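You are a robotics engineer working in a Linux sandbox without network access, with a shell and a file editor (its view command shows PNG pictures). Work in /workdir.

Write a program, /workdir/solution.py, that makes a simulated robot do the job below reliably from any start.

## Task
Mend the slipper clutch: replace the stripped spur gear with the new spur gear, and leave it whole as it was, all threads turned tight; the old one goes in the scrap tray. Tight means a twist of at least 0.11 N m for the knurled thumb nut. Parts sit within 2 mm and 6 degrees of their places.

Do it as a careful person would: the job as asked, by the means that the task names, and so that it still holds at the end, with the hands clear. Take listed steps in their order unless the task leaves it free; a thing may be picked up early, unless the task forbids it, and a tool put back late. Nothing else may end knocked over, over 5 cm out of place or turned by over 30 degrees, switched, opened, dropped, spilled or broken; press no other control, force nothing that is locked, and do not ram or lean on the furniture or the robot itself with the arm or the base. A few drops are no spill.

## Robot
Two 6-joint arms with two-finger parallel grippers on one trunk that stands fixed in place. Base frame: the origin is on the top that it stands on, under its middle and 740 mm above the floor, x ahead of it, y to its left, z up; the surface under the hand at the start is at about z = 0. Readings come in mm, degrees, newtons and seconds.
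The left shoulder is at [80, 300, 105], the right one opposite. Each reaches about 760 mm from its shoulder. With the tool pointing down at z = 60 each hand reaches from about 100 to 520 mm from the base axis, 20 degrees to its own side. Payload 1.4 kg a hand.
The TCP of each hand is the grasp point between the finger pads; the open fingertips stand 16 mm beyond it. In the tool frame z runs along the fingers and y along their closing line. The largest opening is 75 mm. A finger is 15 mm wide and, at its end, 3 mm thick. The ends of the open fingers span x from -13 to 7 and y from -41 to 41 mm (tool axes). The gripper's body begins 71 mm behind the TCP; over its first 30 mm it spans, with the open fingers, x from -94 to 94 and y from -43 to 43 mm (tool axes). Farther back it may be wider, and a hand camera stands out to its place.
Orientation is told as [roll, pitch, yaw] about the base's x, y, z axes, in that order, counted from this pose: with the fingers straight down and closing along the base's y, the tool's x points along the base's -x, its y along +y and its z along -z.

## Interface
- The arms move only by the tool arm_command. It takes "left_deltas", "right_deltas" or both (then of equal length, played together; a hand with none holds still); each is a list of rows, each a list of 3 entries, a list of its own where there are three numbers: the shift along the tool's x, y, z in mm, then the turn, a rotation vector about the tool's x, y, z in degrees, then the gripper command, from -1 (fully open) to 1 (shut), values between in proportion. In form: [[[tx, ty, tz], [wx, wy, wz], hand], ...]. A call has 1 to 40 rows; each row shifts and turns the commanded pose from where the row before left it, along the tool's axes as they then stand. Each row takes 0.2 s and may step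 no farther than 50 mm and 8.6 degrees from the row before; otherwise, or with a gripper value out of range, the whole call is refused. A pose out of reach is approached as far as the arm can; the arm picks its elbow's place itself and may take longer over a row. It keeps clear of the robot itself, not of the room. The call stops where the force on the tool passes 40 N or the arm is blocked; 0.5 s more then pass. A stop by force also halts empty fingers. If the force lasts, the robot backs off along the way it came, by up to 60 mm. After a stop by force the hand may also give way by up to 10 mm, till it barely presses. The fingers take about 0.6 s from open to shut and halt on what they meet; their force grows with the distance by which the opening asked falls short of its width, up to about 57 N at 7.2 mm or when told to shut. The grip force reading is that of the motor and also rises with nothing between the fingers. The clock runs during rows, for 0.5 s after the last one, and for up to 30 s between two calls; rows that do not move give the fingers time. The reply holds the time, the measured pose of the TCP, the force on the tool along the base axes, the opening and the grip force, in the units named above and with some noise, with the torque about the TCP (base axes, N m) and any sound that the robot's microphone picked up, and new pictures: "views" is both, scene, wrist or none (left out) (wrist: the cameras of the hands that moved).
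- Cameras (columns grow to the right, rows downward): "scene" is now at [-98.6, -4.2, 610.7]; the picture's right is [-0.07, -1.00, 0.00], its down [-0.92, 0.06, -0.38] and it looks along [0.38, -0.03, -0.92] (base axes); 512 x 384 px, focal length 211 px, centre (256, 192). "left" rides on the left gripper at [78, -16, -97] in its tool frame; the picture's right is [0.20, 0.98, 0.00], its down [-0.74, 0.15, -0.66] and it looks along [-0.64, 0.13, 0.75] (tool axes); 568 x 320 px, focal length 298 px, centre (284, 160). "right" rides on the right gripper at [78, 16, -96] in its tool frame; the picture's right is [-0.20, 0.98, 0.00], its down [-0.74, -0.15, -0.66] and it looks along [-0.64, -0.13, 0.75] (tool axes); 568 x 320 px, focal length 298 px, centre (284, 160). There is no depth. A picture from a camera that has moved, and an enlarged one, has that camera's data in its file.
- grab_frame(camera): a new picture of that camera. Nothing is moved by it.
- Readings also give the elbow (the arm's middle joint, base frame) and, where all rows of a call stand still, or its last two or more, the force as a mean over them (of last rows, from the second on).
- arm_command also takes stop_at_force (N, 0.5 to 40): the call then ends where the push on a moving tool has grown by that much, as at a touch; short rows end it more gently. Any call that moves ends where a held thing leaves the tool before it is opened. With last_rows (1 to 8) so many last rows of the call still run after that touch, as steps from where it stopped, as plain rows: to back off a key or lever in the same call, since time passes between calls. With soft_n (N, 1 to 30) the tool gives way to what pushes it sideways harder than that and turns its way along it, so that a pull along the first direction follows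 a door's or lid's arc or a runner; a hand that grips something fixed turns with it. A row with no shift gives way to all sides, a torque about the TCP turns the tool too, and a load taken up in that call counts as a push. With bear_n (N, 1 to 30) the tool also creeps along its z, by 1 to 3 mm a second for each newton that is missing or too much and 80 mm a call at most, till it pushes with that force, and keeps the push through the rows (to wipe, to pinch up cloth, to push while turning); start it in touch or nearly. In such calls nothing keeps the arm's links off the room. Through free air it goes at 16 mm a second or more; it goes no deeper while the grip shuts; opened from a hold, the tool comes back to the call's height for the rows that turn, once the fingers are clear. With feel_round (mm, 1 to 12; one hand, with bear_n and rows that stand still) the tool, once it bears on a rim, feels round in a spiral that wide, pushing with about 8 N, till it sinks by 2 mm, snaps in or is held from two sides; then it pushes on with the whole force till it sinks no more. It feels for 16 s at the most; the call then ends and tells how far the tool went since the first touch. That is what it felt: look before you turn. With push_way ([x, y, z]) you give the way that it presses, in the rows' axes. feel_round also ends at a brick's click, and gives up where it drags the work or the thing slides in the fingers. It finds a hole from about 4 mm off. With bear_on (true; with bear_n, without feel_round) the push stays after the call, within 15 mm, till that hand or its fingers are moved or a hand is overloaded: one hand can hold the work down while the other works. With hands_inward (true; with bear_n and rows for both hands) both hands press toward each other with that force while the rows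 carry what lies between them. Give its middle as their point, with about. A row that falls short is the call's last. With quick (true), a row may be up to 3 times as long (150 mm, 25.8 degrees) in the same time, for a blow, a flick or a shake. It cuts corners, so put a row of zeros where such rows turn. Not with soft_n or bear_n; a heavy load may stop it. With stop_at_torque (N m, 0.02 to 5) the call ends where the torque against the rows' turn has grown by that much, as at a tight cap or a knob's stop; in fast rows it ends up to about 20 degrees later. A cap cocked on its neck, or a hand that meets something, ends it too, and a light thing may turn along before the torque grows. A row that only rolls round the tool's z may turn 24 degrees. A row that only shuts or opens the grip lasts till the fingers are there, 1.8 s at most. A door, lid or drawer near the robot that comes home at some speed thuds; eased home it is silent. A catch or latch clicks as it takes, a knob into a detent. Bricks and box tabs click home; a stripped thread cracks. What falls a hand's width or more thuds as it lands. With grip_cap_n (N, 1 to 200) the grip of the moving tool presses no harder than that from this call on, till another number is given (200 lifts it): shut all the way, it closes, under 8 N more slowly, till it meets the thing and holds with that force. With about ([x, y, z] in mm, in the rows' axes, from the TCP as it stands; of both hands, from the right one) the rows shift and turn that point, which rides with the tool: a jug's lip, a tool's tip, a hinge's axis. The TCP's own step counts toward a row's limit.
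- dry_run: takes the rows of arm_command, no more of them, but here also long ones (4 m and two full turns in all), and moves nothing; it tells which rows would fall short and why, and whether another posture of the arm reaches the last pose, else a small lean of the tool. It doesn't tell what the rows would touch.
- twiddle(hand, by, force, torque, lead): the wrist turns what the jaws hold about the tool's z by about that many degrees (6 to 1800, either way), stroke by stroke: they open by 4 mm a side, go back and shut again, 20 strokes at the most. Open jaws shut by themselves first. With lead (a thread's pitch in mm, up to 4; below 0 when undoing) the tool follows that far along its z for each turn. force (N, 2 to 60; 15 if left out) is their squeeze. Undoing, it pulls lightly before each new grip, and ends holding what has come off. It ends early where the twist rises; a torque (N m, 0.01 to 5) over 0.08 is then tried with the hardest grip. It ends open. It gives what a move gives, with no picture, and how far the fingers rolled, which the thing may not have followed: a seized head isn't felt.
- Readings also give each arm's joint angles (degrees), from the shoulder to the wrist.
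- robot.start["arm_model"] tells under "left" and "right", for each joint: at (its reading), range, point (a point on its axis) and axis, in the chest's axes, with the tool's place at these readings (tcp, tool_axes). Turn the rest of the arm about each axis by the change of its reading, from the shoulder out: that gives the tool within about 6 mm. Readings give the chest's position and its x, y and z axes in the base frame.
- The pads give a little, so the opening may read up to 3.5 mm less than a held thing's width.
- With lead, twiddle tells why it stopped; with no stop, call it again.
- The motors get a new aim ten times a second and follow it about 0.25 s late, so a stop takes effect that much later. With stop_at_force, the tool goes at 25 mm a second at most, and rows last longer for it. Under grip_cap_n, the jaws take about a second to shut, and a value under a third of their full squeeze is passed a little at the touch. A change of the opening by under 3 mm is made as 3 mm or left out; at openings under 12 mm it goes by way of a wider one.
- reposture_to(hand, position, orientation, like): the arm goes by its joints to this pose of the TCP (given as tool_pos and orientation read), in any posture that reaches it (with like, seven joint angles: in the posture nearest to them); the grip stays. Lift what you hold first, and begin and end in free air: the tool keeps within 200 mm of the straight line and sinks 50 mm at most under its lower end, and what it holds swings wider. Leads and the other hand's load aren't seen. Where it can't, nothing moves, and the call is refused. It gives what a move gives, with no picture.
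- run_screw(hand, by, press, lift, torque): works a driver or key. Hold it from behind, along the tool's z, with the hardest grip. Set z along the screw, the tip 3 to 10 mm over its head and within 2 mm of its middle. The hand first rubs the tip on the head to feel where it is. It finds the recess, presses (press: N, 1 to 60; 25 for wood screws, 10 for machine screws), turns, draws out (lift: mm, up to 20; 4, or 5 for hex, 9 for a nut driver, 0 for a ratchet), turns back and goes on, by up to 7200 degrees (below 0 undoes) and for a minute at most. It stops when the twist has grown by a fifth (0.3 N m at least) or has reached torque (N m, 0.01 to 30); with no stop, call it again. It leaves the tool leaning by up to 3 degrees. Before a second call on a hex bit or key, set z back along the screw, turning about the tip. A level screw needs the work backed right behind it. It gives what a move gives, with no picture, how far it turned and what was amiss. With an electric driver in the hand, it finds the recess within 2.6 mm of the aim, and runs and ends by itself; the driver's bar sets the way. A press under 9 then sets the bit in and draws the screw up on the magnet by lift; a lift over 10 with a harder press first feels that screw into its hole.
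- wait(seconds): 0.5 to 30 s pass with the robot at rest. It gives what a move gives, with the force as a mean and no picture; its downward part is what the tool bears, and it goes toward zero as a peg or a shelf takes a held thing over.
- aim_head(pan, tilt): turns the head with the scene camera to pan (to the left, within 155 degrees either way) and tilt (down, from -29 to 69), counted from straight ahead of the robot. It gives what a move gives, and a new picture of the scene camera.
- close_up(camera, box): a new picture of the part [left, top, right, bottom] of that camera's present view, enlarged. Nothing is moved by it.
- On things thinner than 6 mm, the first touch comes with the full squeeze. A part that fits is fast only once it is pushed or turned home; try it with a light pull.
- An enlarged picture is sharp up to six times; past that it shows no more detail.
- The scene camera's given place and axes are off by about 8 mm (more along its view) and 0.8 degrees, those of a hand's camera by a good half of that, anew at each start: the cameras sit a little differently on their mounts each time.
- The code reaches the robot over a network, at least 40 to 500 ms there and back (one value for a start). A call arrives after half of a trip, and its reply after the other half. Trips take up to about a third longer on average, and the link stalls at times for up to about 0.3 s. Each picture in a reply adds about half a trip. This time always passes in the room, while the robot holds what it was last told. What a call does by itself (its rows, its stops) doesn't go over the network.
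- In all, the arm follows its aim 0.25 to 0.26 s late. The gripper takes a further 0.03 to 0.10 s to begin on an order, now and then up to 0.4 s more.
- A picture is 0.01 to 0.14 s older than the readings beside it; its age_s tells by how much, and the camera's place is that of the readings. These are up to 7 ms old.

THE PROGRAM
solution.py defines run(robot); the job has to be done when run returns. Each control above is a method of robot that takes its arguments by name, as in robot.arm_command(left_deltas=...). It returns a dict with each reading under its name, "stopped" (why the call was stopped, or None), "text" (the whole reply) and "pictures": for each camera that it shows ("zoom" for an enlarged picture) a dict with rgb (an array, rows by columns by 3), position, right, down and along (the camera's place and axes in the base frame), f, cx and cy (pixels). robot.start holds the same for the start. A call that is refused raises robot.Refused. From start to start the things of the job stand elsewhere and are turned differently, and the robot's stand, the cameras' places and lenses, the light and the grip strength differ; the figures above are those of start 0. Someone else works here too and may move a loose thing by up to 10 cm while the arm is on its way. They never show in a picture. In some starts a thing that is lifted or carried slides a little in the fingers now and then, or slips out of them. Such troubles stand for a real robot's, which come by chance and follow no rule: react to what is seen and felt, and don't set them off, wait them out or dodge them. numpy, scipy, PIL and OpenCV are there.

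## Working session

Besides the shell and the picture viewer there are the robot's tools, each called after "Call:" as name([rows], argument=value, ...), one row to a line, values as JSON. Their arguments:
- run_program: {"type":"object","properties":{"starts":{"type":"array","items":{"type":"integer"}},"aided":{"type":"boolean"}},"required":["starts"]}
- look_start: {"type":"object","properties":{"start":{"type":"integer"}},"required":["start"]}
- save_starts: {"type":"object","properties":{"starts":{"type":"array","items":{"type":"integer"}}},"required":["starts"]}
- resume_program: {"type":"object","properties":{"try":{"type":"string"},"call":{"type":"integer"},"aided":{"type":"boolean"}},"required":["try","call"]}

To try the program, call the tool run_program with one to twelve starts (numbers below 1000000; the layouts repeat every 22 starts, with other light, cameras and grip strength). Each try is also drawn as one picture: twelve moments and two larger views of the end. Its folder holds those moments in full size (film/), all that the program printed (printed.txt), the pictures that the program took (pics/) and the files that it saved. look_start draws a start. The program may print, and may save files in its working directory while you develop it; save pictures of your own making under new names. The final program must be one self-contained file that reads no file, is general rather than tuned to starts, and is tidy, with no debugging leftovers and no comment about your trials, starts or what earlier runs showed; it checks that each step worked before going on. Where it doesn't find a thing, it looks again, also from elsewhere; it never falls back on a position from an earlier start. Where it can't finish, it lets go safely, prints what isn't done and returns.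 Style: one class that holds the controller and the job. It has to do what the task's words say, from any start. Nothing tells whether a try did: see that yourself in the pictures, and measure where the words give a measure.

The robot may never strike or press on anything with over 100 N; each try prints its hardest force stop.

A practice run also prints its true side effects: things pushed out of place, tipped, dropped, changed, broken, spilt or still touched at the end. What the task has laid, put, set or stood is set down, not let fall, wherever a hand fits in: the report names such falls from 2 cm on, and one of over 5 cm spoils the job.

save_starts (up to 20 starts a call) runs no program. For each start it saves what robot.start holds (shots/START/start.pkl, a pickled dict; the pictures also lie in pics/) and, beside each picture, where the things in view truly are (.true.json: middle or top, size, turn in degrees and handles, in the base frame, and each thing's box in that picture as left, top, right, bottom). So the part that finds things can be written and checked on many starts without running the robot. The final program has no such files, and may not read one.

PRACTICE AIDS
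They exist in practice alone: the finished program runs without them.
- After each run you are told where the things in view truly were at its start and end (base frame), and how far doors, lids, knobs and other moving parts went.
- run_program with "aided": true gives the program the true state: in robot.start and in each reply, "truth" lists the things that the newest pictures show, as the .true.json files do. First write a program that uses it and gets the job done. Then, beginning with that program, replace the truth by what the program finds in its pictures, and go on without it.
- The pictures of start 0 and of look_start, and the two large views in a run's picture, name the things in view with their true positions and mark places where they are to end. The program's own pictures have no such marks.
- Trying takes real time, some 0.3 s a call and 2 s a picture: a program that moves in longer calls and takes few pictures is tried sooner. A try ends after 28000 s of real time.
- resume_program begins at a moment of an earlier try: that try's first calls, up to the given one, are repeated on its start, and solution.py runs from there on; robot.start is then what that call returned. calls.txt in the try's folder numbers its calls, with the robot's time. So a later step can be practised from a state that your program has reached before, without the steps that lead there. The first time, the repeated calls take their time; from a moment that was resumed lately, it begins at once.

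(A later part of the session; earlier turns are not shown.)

```bash
cd /workdir && cat src/a_geo.py src/b_arm.py
```

```text
"""Mend the slipper clutch: swap its stripped spur gear for the new one and rebuild it.

All lengths are in mm and all angles in degrees. Poses are 4 x 4 matrices. Things are found by
fitting the outlines of their known shapes to the pictures, and the errors of the arms and of the
camera mounts are learnt from the same pictures while the job goes on.
"""
from types import SimpleNamespace

import cv2
import numpy as np
from numpy.lib.stride_tricks import sliding_window_view
from scipy.optimize import least_squares
from scipy.spatial.transform import Rotation

# ---------------------------------------------------------------------------------------------
# Poses
# ---------------------------------------------------------------------------------------------

POINTING_DOWN = np.diag([-1.0, 1.0, -1.0, 1.0])


def pose(position=(0, 0, 0), turn=(0, 0, 0)):
    """The pose with this position and rotation vector."""
    matrix = np.eye(4)
    matrix[:3, :3] = cv2.Rodrigues(np.radians(np.asarray(turn, float)))[0]
    matrix[:3, 3] = position
    return matrix


def inverse(matrix):
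    result = np.eye(4)
    result[:3, :3] = matrix[:3, :3].T
    result[:3, 3] = -matrix[:3, :3].T @ matrix[:3, 3]
    return result


def carry(matrix, points):
    """Points of a pose's own frame, told in the frame that the pose is given in."""
    return np.asarray(points, float) @ matrix[:3, :3].T + matrix[:3, 3]


def turn_of(matrix):
    return Rotation.from_matrix(matrix[:3, :3]).as_rotvec(degrees=True)


def offset_of(start, end):
    """The shift and the turn that lead from one pose to another, in the first one's axes."""
    step = inverse(start) @ end
    return np.r_[step[:3, 3], turn_of(step)]


def between(start, end, share):
    offset = offset_of(start, end) * share
    return start @ pose(offset[:3], offset[3:])


def raised(matrix, by):
    return pose((0, 0, by)) @ matrix


def variances(*spreads):
    return np.diag(np.square(np.array(spreads, float)))


def upright(position, yaw=0.0):
    return pose(position, (0, 0, yaw))


def yaw_of(matrix):
    """Heading of an upright thing, or of a tool that points down."""
    return np.degrees(np.arctan2(-matrix[0, 1], matrix[1, 1]))


def tilt_of(matrix):
    return np.degrees(np.arccos(np.clip(matrix[2, 2], -1, 1)))


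def tool_pose(position, yaw, lean=0.0):
    """The tool pointing down; with a lean, the fingers point away from the hand's camera."""
    return upright(position, yaw) @ POINTING_DOWN @ pose(turn=(0, -lean, 0))


def wrap(angle):
    return (angle + 180.0) % 360.0 - 180.0


def bearing(vector):
    return np.degrees(np.arctan2(vector[1], vector[0]))


def heading(angle):
    return np.array([np.cos(np.radians(angle)), np.sin(np.radians(angle))])


def norm(vector):
    return float(np.linalg.norm(vector))


def apart(first, second):
    """The level distance between two poses."""
    return norm(first[:2, 3] - second[:2, 3])


def ring(radius, centre=(0, 0), count=48):
    angles = np.linspace(0, 2 * np.pi, count, endpoint=False)
    return np.c_[np.cos(angles), np.sin(angles)] * radius + centre


def rounded(centres, radius):
    """Outline of a convex shape whose corners are arcs round these centres."""
    return hull_of(np.vstack([ring(radius, centre, 36) for centre in centres]))


def oblong(half_x, half_y, radius):
    corners = [(i * (half_x - radius), j * (half_y - radius)) for i in (-1, 1) for j in (-1, 1)]
    return rounded(corners, radius)


def hull_order(points):
    return cv2.convexHull(points.astype(np.float32), returnPoints=False)[:, 0]


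def hull_of(points):
    return points[hull_order(points)]


def prism(outline, bottom, top):
    return np.vstack([np.c_[outline, np.full(len(outline), z)] for z in (bottom, top)])


def outside_by(polygon, points):
    """How far points lie outside a convex polygon that is in the order of hull_of."""
    sides = np.roll(polygon, -1, 0) - polygon
    normals = np.c_[sides[:, 1], -sides[:, 0]] / (np.hypot(*sides.T)[:, None] + 1e-9)
    return (points @ normals.T - (polygon * normals).sum(1)).max(-1)


# ---------------------------------------------------------------------------------------------
# Arm kinematics
# ---------------------------------------------------------------------------------------------

MOVING_JOINTS = [0, 1, 3, 4, 5, 6]


def read_chain(model, chest):
    """The arm's six moving joints, in the base frame."""
    axes = np.array(model["axis"])[MOVING_JOINTS] @ chest[:3, :3].T
    tool = pose(model["tcp"])
    tool[:3, :3] = Rotation.from_matrix(np.array(model["tool_axes"]).T).as_matrix()
    return {"at": np.array(model["at"])[MOVING_JOINTS],
            "range": np.array(model["range"])[MOVING_JOINTS],
            "axes": axes / np.linalg.norm(axes, axis=1, keepdims=True),
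            "points": carry(chest, np.array(model["point"])[MOVING_JOINTS]),
            "tool": chest @ tool}


def forward(chain, joints):
    """The tool's pose, and each joint's axis and a point on it, at these joint angles."""
    moved, axes, points = np.eye(4), [], []
    for axis, point, change in zip(chain["axes"], chain["points"], joints - chain["at"]):
        axes.append(moved[:3, :3] @ axis)
        points.append(carry(moved, point))
        step = pose(turn=axis * change)
        step[:3, 3] = point - step[:3, :3] @ point
        moved = moved @ step
    return moved @ chain["tool"], np.array(axes), np.array(points)


def backward(chain, target, joints):
    """Joint angles for a tool pose, sought from the given ones; None where there are none."""
    for _ in range(40):
        tool, axes, points = forward(chain, joints)
        error = np.r_[target[:3, 3] - tool[:3, 3], 3.5 * turn_of(target @ inverse(tool))]
        if norm(error) < 0.02:
            return joints
        slopes = np.vstack([np.radians(np.cross(axes, tool[:3, 3] - points)).T, 3.5 * axes.T])
        step = np.linalg.solve(slopes.T @ slopes + 1e-3 * np.eye(6), slopes.T @ error)
        joints = joints + step * min(1.0, 20 / np.abs(step).max())
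    return None
```

```bash
cd /workdir && cat src/c_vis.py src/d_shapes.py
```

```text
# ---------------------------------------------------------------------------------------------
# Fitting shapes to pictures
# ---------------------------------------------------------------------------------------------

EDGE_VARIANCE = 1.5     # square pixels


def make_view(picture):
    """A picture with its camera's pose and its lens."""
    camera = pose(picture["position"])
    camera[:3, :3] = Rotation.from_matrix(np.c_[picture["right"], picture["down"], picture["along"]]).as_matrix()
    rgb = cv2.GaussianBlur(picture["rgb"].astype(np.float32), (0, 0), 0.7) + 6.0
    return {"camera": camera, "f": picture["f"], "rgb": rgb, "hidden": [],
            "centre": np.array([picture["cx"], picture["cy"]]) - 0.5}


def channel_of(rgb, name):
    """A measure of colour that hardly depends on the strength of the light."""
    red, green, blue = rgb[..., 0], rgb[..., 1], rgb[..., 2]
    if name == "blue":
        return (blue - red) / (blue + red)
    if name == "grey":
        return -np.abs(blue - red) / (blue + red)
    if name == "red":
        return (red - green) / (red + green)
    return np.log(red + green + blue) / 2


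def project(view, points):
    local = carry(inverse(view["camera"]), points)
    return view["centre"] + view["f"] * local[..., :2] / np.maximum(local[..., 2:], 1.0)


def in_picture(view, pixels, border=0):
    height, width = view["rgb"].shape[:2]
    return (pixels > border).all(-1) & (pixels < (width - 1 - border, height - 1 - border)).all(-1)


def sight(view, pixels, height):
    """Where the rays through these pixels meet the level plane at this height."""
    flat = (np.asarray(pixels, float) - view["centre"]) / view["f"]
    rays = np.concatenate([flat, np.ones_like(flat[..., :1])], -1) @ view["camera"][:3, :3].T
    origin = view["camera"][:3, 3]
    return origin + rays * (height - origin[2]) / np.minimum(rays[..., 2:], -1e-3)


def sample(image, pixels):
    flat = pixels.reshape(len(pixels), -1, 2).astype(np.float32)
    values = cv2.remap(image, flat, None, cv2.INTER_LINEAR, borderMode=cv2.BORDER_REPLICATE)
    return values.reshape(pixels.shape[:-1] + image.shape[2:])


def solid(points, channel=None, step=0.0, hides=True):
    """A convex body. Across its outline, the named map is higher inside by about the step."""
    return {"points": points, "channel": channel, "step": step, "hides": hides}


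def points_of(shape):
    return np.vstack([body["points"] for body in shape])


def outline_marks(view, shape, place, spacing):
    """Marks along the visible outlines of a shape, whose solids are listed from back to front."""
    in_front, marks = list(view["hidden"]), []
    for body in reversed(shape):
        pixels = project(view, carry(place, body["points"]))
        order = hull_order(pixels)
        polygon, corners = pixels[order], body["points"][order]
        if body["channel"]:
            sides = np.roll(polygon, -1, 0) - polygon
            lengths = np.hypot(*sides.T) + 1e-9
            ends = np.cumsum(lengths)
            along = np.arange(0.5, ends[-1], max(min(spacing, ends[-1] / 24), ends[-1] / 600))
            side = np.searchsorted(ends, along)
            share = (1 - (ends[side] - along) / lengths[side])[:, None]
            points = corners[side] * (1 - share) + np.roll(corners, -1, 0)[side] * share
            normals = np.c_[sides[side, 1], -sides[side, 0]] / lengths[side, None]
            at = project(view, carry(place, points))
            seen = in_picture(view, at, 4)
            for cover in in_front:
                seen &= outside_by(cover, at) > 4
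            if seen.any():
                marks.append((body, points[seen], at[seen], normals[seen]))
        if body["hides"]:
            in_front.append(polygon)
    return marks


def edges_of(view, body, at, normals, reach):
    """Offsets along the normals to the nearest edges that look like this body's, with their trust.

    An edge is chosen by the body's own channel and then placed by its whole change of colour.
    """
    blur, margin = 1.0 + reach / 12, 9
    steps = np.arange(-reach - margin, reach + margin + 1)
    tangents = normals[:, ::-1] * (1, -1)
    grid = (at[:, None, None] + normals[:, None, None] * steps[None, :, None, None]
            + tangents[:, None, None] * np.arange(-2, 3)[None, None, :, None])
    colours = sample(view["rgb"], grid).mean(2)
    taps = np.arange(1 - margin, margin)
    kernel = -taps * np.exp(-taps ** 2 / (2.0 * blur ** 2))
    kernel /= kernel[taps < 0].sum() * body["step"]
    strength = sliding_window_view(channel_of(colours, body["channel"]), len(taps), axis=1) @ kernel
    before, here, after = strength[:, :-2], strength[:, 1:-1], strength[:, 2:]
    merit = np.sqrt(np.clip(here, 0, 3)) * (1 - 0.4 * (steps[margin:-margin] / reach) ** 2)
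    merit *= (here >= before) & (here > after)
    rows, best = np.arange(len(at)), merit.argmax(1)
    trust = np.clip(2 * here[rows, best] - 0.6, 0, 1) * (merit[rows, best] > 0)
    near = colours[rows[:, None], best[:, None] + margin + np.arange(-5, 6)]
    change = np.einsum("nkc,nc->nk", near, near[:, :3].mean(1) - near[:, -3:].mean(1))
    fall = change[:, 1:-3] - change[:, 3:-1]
    peak = fall[:, 1:-1].argmax(1) + 1
    left, top, right = (fall[rows, peak + k] for k in (-1, 0, 1))
    fine = np.clip((left - right) / (2 * np.minimum(left - 2 * top + right, -1e-6)), -0.5, 0.5)
    return best - reach + peak - 3 + fine, trust


def best_shift(view, marks, reach):
    """The shift in the picture that lays most marks on edges of the right kind, and their number."""
    stride = max(1, reach // 12)
    steps = np.arange(-reach, reach + 1, stride)
    shifts = np.stack(np.meshgrid(steps, steps), -1).reshape(-1, 2)
    gap = 1.5 * stride
    score = np.zeros(len(shifts))
    for body, _, at, normals in marks:
        key = body["channel"], stride
        if key not in view:
            view[key] = channel_of(cv2.GaussianBlur(view["rgb"], (0, 0), gap / 2.5), body["channel"])
        inner, outer = (sample(view[key], (at + side * gap * normals)[:, None] + shifts) for side in (-1, 1))
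        score += np.clip((inner - outer) / body["step"], -0.5, 1.0).sum(0)
    return shifts[np.argmax(score)].astype(float), score.max()


def scale_at(view, point):
    """Pixels to the mm."""
    return view["f"] / norm(view["camera"][:3, 3] - point)


def likely_places(view, shape, guesses, search):
    """Slide a shape up to search mm from each guess. Gives distinct places, the likeliest first."""
    found, places = [], []
    for guess in guesses:
        middle = carry(guess, points_of(shape).mean(0))
        marks = outline_marks(view, shape, guess, 9)
        count = sum(len(mark[1]) for mark in marks)
        if count >= 12:
            shift, score = best_shift(view, marks, int(search * scale_at(view, middle)) + 1)
            slid = sight(view, project(view, middle) + shift, middle[2]) - middle
            found.append((score / (count + 12), pose(slid) @ guess))
    for score, place in sorted(found, key=lambda entry: -entry[0]):
        if score > 0.3 and all(apart(place, other) > search for other in places):
            places.append(place)
    return places


def edge_offsets(view, marks, reach):
    found = [edges_of(view, body, at, normals, reach) for body, _, at, normals in marks]
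    return np.concatenate([f[0] for f in found]), np.concatenate([f[1] for f in found])


def edge_slopes(view, marks, place):
    """How each mark moves along its normal as the shape shifts and turns in its own axes."""
    points = np.vstack([mark[1] for mark in marks])
    normals = np.vstack([mark[3] for mark in marks])
    seen_from = inverse(view["camera"]) @ place
    local = carry(seen_from, points)
    pull = np.c_[normals, -(normals * local[:, :2]).sum(1) / local[:, 2]] * view["f"] / local[:, 2:]
    pull = pull @ seen_from[:3, :3]
    return np.c_[pull, np.radians(np.cross(points, pull))]


def fit_shape(view, shape, guess, spread, search, rough):
    """The pose of a shape that best fits a view, starting from a guess.

    spread is the covariance of the guess (three shifts and three turns in the shape's axes),
    search how many mm off it may appear, and rough how many mm nearer or farther it may seem than
    it is. Gives the pose, the share of the outline that was confirmed and the information matrix
    of the measurement.
    """
    middle = points_of(shape).mean(0)
    ray = np.r_[middle - (inverse(guess) @ view["camera"])[:3, 3], 0, 0, 0]
    seeming = np.outer(ray, ray) * (rough / norm(ray)) ** 2
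    place, prior = guess, np.linalg.inv(spread + seeming)
    sweep = int(search * scale_at(view, carry(guess, middle)))
    for reach in [None] * (sweep > 8) + [14, 14] * (sweep > 60) + [8, 8, 5, 3, 3]:
        marks = outline_marks(view, shape, place, 6 if reach else 9)
        if sum(len(mark[1]) for mark in marks) < 12:
            return guess, 0.0, np.zeros((6, 6))
        slopes = edge_slopes(view, marks, place)
        if reach:
            offsets, trust = edge_offsets(view, marks, reach)
        else:
            offsets = np.vstack([mark[3] for mark in marks]) @ best_shift(view, marks, sweep)[0]
            trust = np.ones(len(offsets))
        change = np.zeros(6)
        for _ in range(8):
            misses = offsets - slopes @ change
            weights = (trust / (1 + (misses / (0.3 * reach)) ** 2) ** 2 if reach else trust) / EDGE_VARIANCE
            information = slopes.T @ (slopes * weights[:, None])
            pull = slopes.T @ (weights * offsets) - prior @ offset_of(guess, place)
            change = np.linalg.solve(information + prior, pull)
        place = place @ pose(change[:3], change[3:])
    change = spread @ prior @ offset_of(guess, place)
    share = float(np.mean((trust > 0.2) & (np.abs(misses) < 1.6)))
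    return guess @ pose(change[:3], change[3:]), share, np.linalg.solve(np.eye(6) + information @ seeming, information)


# ---------------------------------------------------------------------------------------------
# The things' shapes. A part's origin is the middle of its underside, on its bore's axis.
# ---------------------------------------------------------------------------------------------

def disc(radius, bottom, top, centre=(0, 0)):
    return prism(ring(radius, centre), bottom, top)


def egg(radius, nose_radius, nose_at):
    return hull_of(np.vstack([ring(radius), ring(nose_radius, (nose_at, 0))]))


def moved(shape, place):
    return [dict(body, points=carry(place, body["points"])) for body in shape]


def finger_shape(width):
    """Both fingers in the tool's frame: first their tips, then their upper parts."""
    tip = [(6, 0, 15.7), (6, 2.86, 15.7), (-4.64, 0, 15.7), (-4.64, 2.86, 15.7),
           (7.31, 2.16, 13.02), (7.31, 0, 13.02), (-17.3, 0, 1.32)]
    middle = [(7.17, 7.25, -12.26), (7.17, 0.41, -12.26), (-27.47, 0.41, -12.26)]
    root = [(8.33, 24.3, -55), (8.33, 2.68, -55), (-63.71, 2.68, -55)]
    return [solid((np.array(points) + (0, width / 2, 0)) * (1, side, 1), channel, -0.25)
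            for points, channel in ((tip + middle, "light"), (middle + root, None))
            for side in (-1, 1)]


def gear_shape(pad_step):
    """A spur gear is known by the friction pad on its face, for its teeth blur its outline."""
    return [solid(disc(21.5, 0, 8)), solid(disc(16.5, 8, 8), "blue", pad_step, hides=False),
            solid(disc(9, 8, 8), "blue", -pad_step, hides=False)]


def make_thing(name, shape, period=0, rough=0.0, **handling):
    """period is the turn after which it looks the same (0 if it is round), rough how many mm its
    distance may be misjudged by its outline."""
    extent = np.ptp(points_of(shape), axis=0)
    return SimpleNamespace(name=name, shape=shape, size=extent[:2].max(), height=extent[2],
                           period=period, rough=rough, **handling)


MOTOR_PLATE = rounded([(x, side * y) for x, y in ((-20, 12), (8, 20), (40, 10)) for side in (-1, 1)], 13)
CLUTCH = make_thing("clutch", [solid(prism(oblong(85, 62.2, 2), 0, 5.1), "blue", 0.3),
                               solid(disc(25, 8, 59, (-43, 22))),
                               solid(disc(15, 4, 60, (29, 0))),
                               solid(prism(MOTOR_PLATE, 60.4, 62.8), "blue", 0.25),
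                               solid(disc(7.2, 71.2, 71.2, (-42.4, 22.2)), "light", 0.2),
                               solid(prism(egg(23.8, 9.1, 29.3), 62.8, 65.3), "blue", -0.3),
                               solid(disc(7.5, 65, 81, (29.3, 0)))], period=360)
TRAY = make_thing("scrap tray", [solid(prism(oblong(65, 50, 12), 0, 25), "red", 0.25)], period=180, rough=5)

# The parts: their width in the grip, the height of their underside on the shaft, that of the
# fingertips above it, and how far the hand may be turned from the clutch's length beside them.
COVER = make_thing("gear cover", [solid(prism(egg(27.2, 12.8, 29), 0, 56.7), "grey", 0.15)], period=360, rough=1,
                   width=53, seat=62.8, tips=14, leeway=0)
NUT = make_thing("thumb nut", [solid(disc(9.86, 0.5, 9.3), "red", 0.25)], rough=1,
                 width=20, seat=105.8, tips=2.5, leeway=90)
SPRING = make_thing("spring", [solid(disc(6.1, 1.6, 12.2), "blue", -0.25)], rough=5,
                    width=13, seat=92, tips=3, leeway=90)
PLATE = make_thing("slipper plate", [solid(disc(17, 0, 3)), solid(disc(17, 3.1, 3.2), "blue", 0.1),
                                     solid(disc(8.4, 5, 12))], rough=2,
                   width=16.5, seat=80, tips=6.5, leeway=90)
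OLD_GEAR = make_thing("stripped gear", gear_shape(0.15), width=43, seat=72, tips=1.5, leeway=30)
NEW_GEAR = make_thing("new gear", gear_shape(-0.15), width=43, seat=72, tips=1.5, leeway=30)

SHAFT_TOP = 114.5
THREAD_START = 111.3    # height of the nut's underside where the threads meet
PITCH = 0.8
TRAY_FLOOR = 4.0
```

```bash
cd /workdir && sed -n 1,400p src/e_ctl.py
```

```text
# ---------------------------------------------------------------------------------------------
# The controller and the job
# ---------------------------------------------------------------------------------------------

TIP_AHEAD = 15.7        # of the TCP
FULL_OPENING = 75.0
GRIP_FORCE = 40
HARDEST_GRIP = 200
TRAVEL_HEIGHT = 134.0   # of the lowest point of the hand and its load
STROKE = 200            # of the wrist on the nut
TIGHT_TWIST = 0.22      # N m: twice what is asked, and less than the fingers can give
HEAD_POSES = [(0, 62), (-30, 55), (30, 55)]

# An arm's errors: joint offsets, joint slack, camera mount, and two landmarks' poses.
OFFSETS, SLACK, MOUNT = slice(0, 6), slice(6, 12), slice(12, 18)
LANDMARKS = {"clutch": slice(18, 24), "thing": slice(24, 30)}
SLACK_SPREAD = np.array([0.15, 0.08, 0.08, 0.25, 0.15, 0.15])
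FIT_FLOOR = variances(0.08, 0.08, 0.15, 0.05, 0.05, 0.05)

CELL = 5.0
TABLE = np.stack(np.meshgrid(np.arange(-200, 700, CELL), np.arange(-700, 700, CELL), 0, indexing="ij"), -1)[:, :, 0]


class ClutchMender:
    """A step that fails raises RuntimeError; it is then tried again from what is seen."""

    def __init__(self, robot):
        self.robot = robot
        self.arms = [self.make_arm(name) for name in ("left", "right")]
        self.reply = robot.start
        self.scene = make_view(robot.start["pictures"]["scene"])
        self.bare = np.zeros(TABLE.shape[:2], bool)
        self.places = {}
        self.stack = [OLD_GEAR, PLATE, SPRING, NUT, COVER]

    # ----- Arms and their readings -----

    def make_arm(self, name):
        start = self.robot.start
        chest = pose(start["chest position"])
        chest[:3, :3] = np.array(start["chest axes"]).T
        chain = read_chain(start["arm_model"][name], chest)
        arm = SimpleNamespace(name=name, chain=chain, base=chain["points"][0][:2], grip=-1.0,
                              errors=np.zeros(12), landmarks={}, held=None, in_hand=None,
                              spread=np.zeros((30, 30)), last_look=chain["at"])
        self.note_readings(arm, start)
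        arm.aim = arm.read
        arm.home = bearing(arm.read[:2, 3] - arm.base)
        arm.lens = make_view(start["pictures"][name])
        arm.given_mount = inverse(arm.read) @ arm.lens["camera"]
        arm.mount = arm.given_mount
        arm.spread[:18, :18] = variances(*[2.0] * 6, *SLACK_SPREAD, 5, 5, 5, 0.4, 0.4, 0.4)
        return arm

    @staticmethod
    def note_readings(arm, reply):
        arm.read = pose(reply[arm.name + "_tool_pos"])
        arm.read[:3, :3] = Rotation.from_euler("xyz", reply[arm.name + "_orientation"], degrees=True).as_matrix()
        arm.read = arm.read @ POINTING_DOWN
        arm.joints = np.array(reply[arm.name + "_joint angles"])[MOVING_JOINTS]
        ClutchMender.refine_joints(arm)
        arm.width = reply[arm.name + "_gripper_width"]
        arm.twist = reply[arm.name + "_ft_torque"][2]

    @staticmethod
    def refine_joints(arm):
        """The tool's pose is read more finely than the joints are."""
        joints = backward(arm.chain, arm.read, arm.joints)
        if joints is not None:
            arm.joints = joints

    def joint_errors(self):
        return self.arm.errors[OFFSETS] + self.arm.errors[SLACK]

    def tool(self):
        """Where the tool truly is."""
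        return forward(self.arm.chain, self.arm.joints + self.joint_errors())[0]

    def outward(self, place):
        return bearing(place[:2, 3] - self.arm.base)

    def distance(self, place, arm=None):
        return norm(place[:2, 3] - (arm or self.arm).base)

    def joints_for(self, tool):
        """The joint readings that put the tool truly there, whether in their range or not."""
        out = self.outward(tool)
        joints = backward(self.arm.chain, tool, np.array([out, 10, 100, 60, 90, wrap(out - yaw_of(tool))]))
        return None if joints is None else joints - self.joint_errors()

    def reaches(self, tool):
        joints, (low, high) = self.joints_for(tool), self.arm.chain["range"].T
        return joints is not None and (joints > low + 1.5).all() and (joints < high - 1.5).all()

    def leant_to_reach(self, tool):
        """The same pose, with the fingers leant outward as far as the wrist's range demands."""
        axis = np.r_[heading(self.outward(tool) - 90), 0]
        for lean in range(0, 62, 2):
            leant = pose(turn=lean * axis) @ tool
            leant[:3, 3] = tool[:3, 3]
            if self.reaches(leant):
                return leant
        raise RuntimeError("a place is out of reach")

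    # ----- Moving -----

    def reading_for(self, tool):
        joints = self.joints_for(tool)
        if joints is None:
            raise RuntimeError("a place is out of reach")
        return forward(self.arm.chain, joints)[0]

    def rows_through(self, aims):
        steps = zip([self.arm.aim, *aims], aims)
        return [[*offset_of(start, end).reshape(2, 3).tolist(), self.arm.grip] for start, end in steps]

    def command(self, aims, pace=30.0, rest=0, **options):
        """Lead the commanded pose through these poses. Tells whether the call was stopped."""
        arm, steps = self.arm, []
        for start, end in zip([arm.aim, *aims], aims):
            offset = offset_of(start, end)
            count = int(max(norm(offset[:3]) / pace, norm(offset[3:]) / 8.4)) + 1
            steps += [between(start, end, (step + 1) / count) for step in range(count)]
        steps += [[arm.aim, *steps][-1]] * rest
        for first in range(0, len(steps), 40):
            rows = self.rows_through(steps[first:first + 40])
            self.reply = self.robot.arm_command(**{arm.name + "_deltas": rows}, **options)
            self.note_readings(arm, self.reply)
            stopped = bool(self.reply["stopped"]) or "out of reach" in self.reply["text"]
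            arm.aim = arm.read if stopped or "bear_n" in options else steps[first + len(rows) - 1]
            self.check_grip()
            if stopped:
                return True
        return False

    def move(self, *tools, **options):
        """Move the tool truly through these poses. Tells whether it was stopped."""
        return self.command([self.reading_for(tool) for tool in tools], **options)

    def go(self, *tools, **options):
        """Move along a way that ought to be free."""
        if self.move(*tools, **options):
            raise RuntimeError("the arm was stopped on its way")

    def settle(self, tool):
        """Bring the free tool to this pose, making up for the lag of the soft joints."""
        wanted = self.reading_for(tool)
        for _ in range(3):
            miss = offset_of(self.arm.read, wanted)
            if norm(miss[:3] * (1, 1, 0.7)) < 0.6 and norm(miss[3:5]) < 0.8:
                return
            self.command([self.arm.aim @ between(np.eye(4), inverse(self.arm.read) @ wanted, 0.6)])

    def lower(self, tool, past=0.0, pace=3):
        """Feel the way down to this pose, or a little past it. Tells whether the tool got there.

        The joints' friction can feel like a touch, so an early touch is tried with more force.
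        """
        for force in (4, 8, 13):
            self.move(raised(tool, -past), pace=pace, stop_at_force=force)
            if self.tool()[2, 3] < tool[2, 3] + (3.0 if past else 1.5):
                return True
        return False

    def descend(self, tool):
        """Come down along a way that ought to be free, but may not be."""
        if not self.lower(tool, pace=5):
            raise RuntimeError("the hand met something on its way down")

    def hanging(self, tool):
        """How far the fingertips or the held part hang below the TCP."""
        points = [(0, 0, TIP_AHEAD)]
        if self.arm.held:
            points += list(carry(self.arm.in_hand, points_of(self.arm.held.shape)))
        return tool[2, 3] - carry(tool, points)[:, 2].min()

    def route(self, target):
        """Go up, draw in, swing round the base, reach out and come down."""
        start = self.tool()
        height = TRAVEL_HEIGHT + max(self.hanging(start), self.hanging(target))
        radius = np.clip(min(self.distance(start), self.distance(target)), 150, 230)
        first, last = self.outward(start), self.outward(target)
        swing = [tool_pose((*(self.arm.base + radius * heading(out)), height), out)
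                 for out in np.linspace(first, last, int(abs(last - first) / 15) + 2)]
        above = [raised(tool, max(0.0, height - tool[2, 3])) for tool in (start, target)]
        path = [start, above[0], *swing, above[1], target]
        return [self.leant_to_reach(between(a, b, share)) for a, b in zip(path, path[1:])
                for share in np.linspace(0, 1, int(norm(offset_of(a, b) * (1, 1, 1, 2, 2, 2)) / 28) + 2)[1:]
                if norm(offset_of(a, b)) > 1]

    def travel(self, target):
        self.go(*self.route(target))

    def can_get_to(self, tool, hover):
        """Whether the hand can come down to this pose from so far above it, clear of the robot."""
        try:
            path = self.route(raised(tool, hover))
        except RuntimeError:
            return False
        aims = [self.reading_for(step) for step in path[::-(len(path) // 39 + 1)][::-1] + [tool]]
        return "every row is in reach" in self.robot.dry_run(**{self.arm.name + "_deltas": self.rows_through(aims)})["text"]

    def tucked(self, out):
        return tool_pose((*(self.arm.base + 150 * heading(out)), 160), out, 15)

    def stow(self):
        self.travel(self.tucked(self.arm.home))

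    # ----- Gripping -----

    def open_to(self, width):
        self.arm.held = None
        self.arm.grip = float(np.clip(1 - 2 * width / FULL_OPENING, -1, 1))
        self.command([], rest=4)

    def close_on(self, part, place, force=GRIP_FORCE):
        arm = self.arm
        arm.grip = 1.0
        self.command([], rest=6, grip_cap_n=force)
        if not -4 < arm.width - part.width < 2.5:
            raise RuntimeError("the fingers missed the " + part.name)
        arm.held, arm.in_hand = part, inverse(self.tool()) @ place

    def check_grip(self):
        part = self.arm.held
        if part and self.arm.width < part.width - 5:
            self.places[part.name] = upright((*self.held_place()[:2, 3], 0))
            self.arm.held = None
            raise RuntimeError("the %s slipped out of the fingers" % part.name)

    def held_place(self):
        return self.tool() @ self.arm.in_hand

    def holding_at(self, position, yaw):
        """The pose, with this yaw, in which the tool holds its part upright at this position."""
        tool = inverse(self.arm.in_hand)
        return upright(position, yaw - yaw_of(tool)) @ tool

    @staticmethod
    def grip_on(part, place, yaw, lean=0):
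        tips = carry(place, (0, 0, part.tips + lean / 10))
        return tool_pose(tips, yaw, lean) @ pose((0, 0, -TIP_AHEAD))

    # ----- Looking -----

    def lens_of(self, camera):
        return self.scene if camera == "scene" else dict(self.arm.lens, camera=self.tool() @ self.arm.mount)

    def look(self, camera, points, margin):
        """An enlarged picture of these points, from the "scene" camera or the one on the "hand"."""
        lens = self.lens_of(camera)
        pixels, border = project(lens, points), margin * scale_at(lens, points.mean(0))
        size = np.array(lens["rgb"].shape[1::-1], float)
        low, high = np.clip(pixels.min(0) - border, 0, size), np.clip(pixels.max(0) + border, 0, size)
        extent = size * np.clip(((high - low) / size).max(), 0.2, 1.0)
        corner = np.clip((low + high - extent) / 2, 0, size - extent)
        box = [int(round(value)) for value in (*corner, *(corner + extent))]
        reply = self.robot.close_up(camera=camera if camera == "scene" else self.arm.name, box=box)
        view = make_view(reply["pictures"]["zoom"])
        return view if camera == "scene" else self.place_view(view)

    def place_view(self, view):
        """Give a hand's view the camera's true place, and mask what the hand and its load hide."""
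        arm = self.arm
        arm.read = view["camera"] @ inverse(arm.given_mount)
        self.refine_joints(arm)
        kept = np.exp(-np.abs(arm.joints - arm.last_look) / 8.0)
        arm.last_look = arm.joints
        arm.errors[SLACK] *= kept
        arm.spread[SLACK] *= kept[:, None]
        arm.spread[:, SLACK] *= kept
        arm.spread[SLACK, SLACK] += np.diag((1 - kept ** 2) * SLACK_SPREAD ** 2)
        view["camera"] = self.tool() @ arm.mount
        in_front = finger_shape(arm.width) + (moved(arm.held.shape, arm.in_hand) if arm.held else [])
        view["hidden"] = [hull_of(project(view, body["points"])) for body in moved(in_front, self.tool())]
        return view

    def learn(self, view, shape, expected, slopes, search, least_share, rough=0.0):
        """Fit a shape where it is expected, and correct the errors that explain the difference."""
        arm, lever = self.arm, np.eye(6)
        lever[:3, 3:] = np.radians(np.cross(points_of(shape).mean(0), np.eye(3))).T
        spread = slopes @ arm.spread @ slopes.T + lever @ FIT_FLOOR @ lever.T
        place, share, information = fit_shape(view, shape, expected, spread, search, rough)
        if share >= least_share:
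            gain = arm.spread @ slopes.T
            change = gain @ np.linalg.solve(spread, offset_of(expected, place))
            arm.spread -= gain @ np.linalg.solve(np.eye(6) + information @ spread, information) @ gain.T
            arm.errors += change[:12]
            arm.mount = arm.mount @ pose(*change[MOUNT].reshape(2, 3))
            for name, landmark in arm.landmarks.items():
                arm.landmarks[name] = landmark @ pose(*change[LANDMARKS[name]].reshape(2, 3))
        return share >= least_share

    @staticmethod
    def apparent_motion(place, axes, points):
        """How a thing seems to move, in its own axes, as the camera turns about these axes."""
        axes, points = axes @ place[:3, :3], carry(inverse(place), points)
        return -np.vstack([np.radians(np.cross(points, axes)).T, axes.T])

    def mount_slopes(self, view, place):
        slopes, camera = np.zeros((6, 30)), view["camera"]
        slopes[:3, 12:15] = -place[:3, :3].T @ camera[:3, :3]
        slopes[:, 15:18] = self.apparent_motion(place, camera[:3, :3].T, np.tile(camera[:3, 3], (3, 1)))
        return slopes

    def sight_fingers(self):
        """Learn the camera's mount from a picture of the open fingers."""
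        shape = finger_shape(self.arm.width)
        view = self.look("hand", carry(self.tool(), points_of(shape[:2])), 12)
        view.update(camera=self.arm.mount, hidden=[])
        return self.learn(view, shape, np.eye(4), self.mount_slopes(view, np.eye(4)), 12, 0.7)

    def set_landmark(self, name, place, *spreads):
        arm, slot = self.arm, LANDMARKS[name]
        arm.landmarks[name] = place
        arm.spread[slot], arm.spread[:, slot] = 0, 0
        arm.spread[slot, slot] = variances(*spreads)

    def sight_landmark(self, name, thing, search):
        """Learn the arm's errors and a landmark's place from a picture of it."""
        arm = self.arm
        expected = arm.landmarks[name]
        view = self.look("hand", carry(expected, points_of(thing.shape)), 4 + search)
        slopes = self.mount_slopes(view, expected)
        _, axes, points = forward(arm.chain, arm.joints + self.joint_errors())
        slopes[:, OFFSETS] = slopes[:, SLACK] = self.apparent_motion(expected, axes, points)
        slopes[:, LANDMARKS[name]] = np.eye(6)
        return self.learn(view, thing.shape, expected, slopes, search, 0.5, thing.rough)

    def assembly(self):
        """The clutch with the parts that are on it."""
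        parts = [body for part in self.stack for body in moved(part.shape, pose((0, 0, part.seat)))]
        return make_thing(CLUTCH.name, CLUTCH.shape + parts, CLUTCH.period)

    def sight_clutch(self, search=4):
        return self.sight_landmark("clutch", self.assembly(), search)

    def sight_held(self):
        """See how the held part lies in the fingers, where it may have slid."""
        arm, part = self.arm, self.arm.held
        view = self.look("hand", carry(self.held_place(), points_of(part.shape)), 8)
        view.update(camera=arm.mount, hidden=view["hidden"][:4])
        fits = [fit_shape(view, part.shape, arm.in_hand,
                          variances(*[doubt] * 3, 2 * doubt, 2 * doubt, 2 * doubt if part.period else 0.01), 2 * doubt, part.rough)
                for doubt in (1, 4)]
        place, share, _ = fits[fits[1][1] > fits[0][1] + 0.1]
        if share > 0.4:
            arm.in_hand = place

    def sight_on_shaft(self, part, height):
        """A part's pose in the clutch's frame, if it is seen on the shaft at about this height."""
        expected = self.on_shaft(height)
        view = self.look("hand", carry(expected, points_of(part.shape)), 10)
        place, share, _ = fit_shape(view, part.shape, expected,
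                                    variances(0.4, 0.4, 4, 1, 1, 2 if part.period else 0.01), 6, part.rough)
        return inverse(self.on_shaft(0)) @ place if share > 0.5 else None

    # ----- Finding things -----

    def map_table(self, pan=0, tilt=62):
        """Note where the scene camera sees bare table. What the arms hide stays as it was."""
        self.scene = make_view(self.robot.aim_head(pan=pan, tilt=tilt)["pictures"]["scene"])
        pixels = project(self.scene, TABLE)
        colours, hidden = sample(self.scene["rgb"], pixels), ~in_picture(self.scene, pixels)
        hues = np.stack([channel_of(colours, name) for name in ("blue", "red")], -1)
        before_robot = ~hidden & (np.linalg.norm(TABLE - (100, 0, 0), axis=-1) < 250)
        bare = ~hidden & (np.abs(hues - np.median(hues[before_robot], 0)) < (0.09, 0.07)).all(-1)
        for arm in self.arms:
            tool, _, joints = forward(arm.chain, arm.joints)
            line = np.vstack([joints[1:], tool[:3, 3]])
            for link in zip(line, line[1:]):
                bulk = np.vstack([end + disc(65, -50, 50) for end in link])
                hidden |= outside_by(hull_of(project(self.scene, bulk)), pixels) < 0
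        self.bare = bare | (self.bare & hidden)

    def seek(self, thing, camera, centre, radius):
        """Search round a point, the nearest spots first. Gives the thing's pose, or None."""
        step = 0.8 * thing.size
        steps = step * np.arange(-int(radius / step + 0.5), int(radius / step + 0.5) + 1)
        cells = np.array(sorted(((x, y, 0) for x in steps for y in steps if np.hypot(x, y) < radius + step / 2),
                                key=norm)) + centre
        lens = self.lens_of(camera)
        cells = cells[in_picture(lens, project(lens, cells))]
        spread = variances(10, 10, 0.3 if thing.size > 100 else 10, 0.5, 0.5, 10 if thing.period else 0.01)
        while len(cells):
            view = self.look(camera, cells[0] + disc(4 * thing.size, 0, 0), 0)
            shown = in_picture(view, project(view, cells), 0.5 * thing.size * scale_at(view, cells[0]))
            shown[0] = True
            guesses = [upright(cell, yaw) for cell in cells[shown] for yaw in range(0, max(thing.period, 1), 18)]
            cells = cells[~shown]
            for guess in likely_places(view, thing.shape, guesses, 0.6 * step)[:2]:
                close = self.look(camera, carry(guess, points_of(thing.shape)), 0.3 * thing.size)
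                place, share, _ = fit_shape(close, thing.shape, guess, spread, 0.2 * thing.size,
                                            20 if camera == "scene" else thing.rough + 1)
                if share > 0.55:
                    return upright(place[:3, 3], yaw_of(place))
        return None
```

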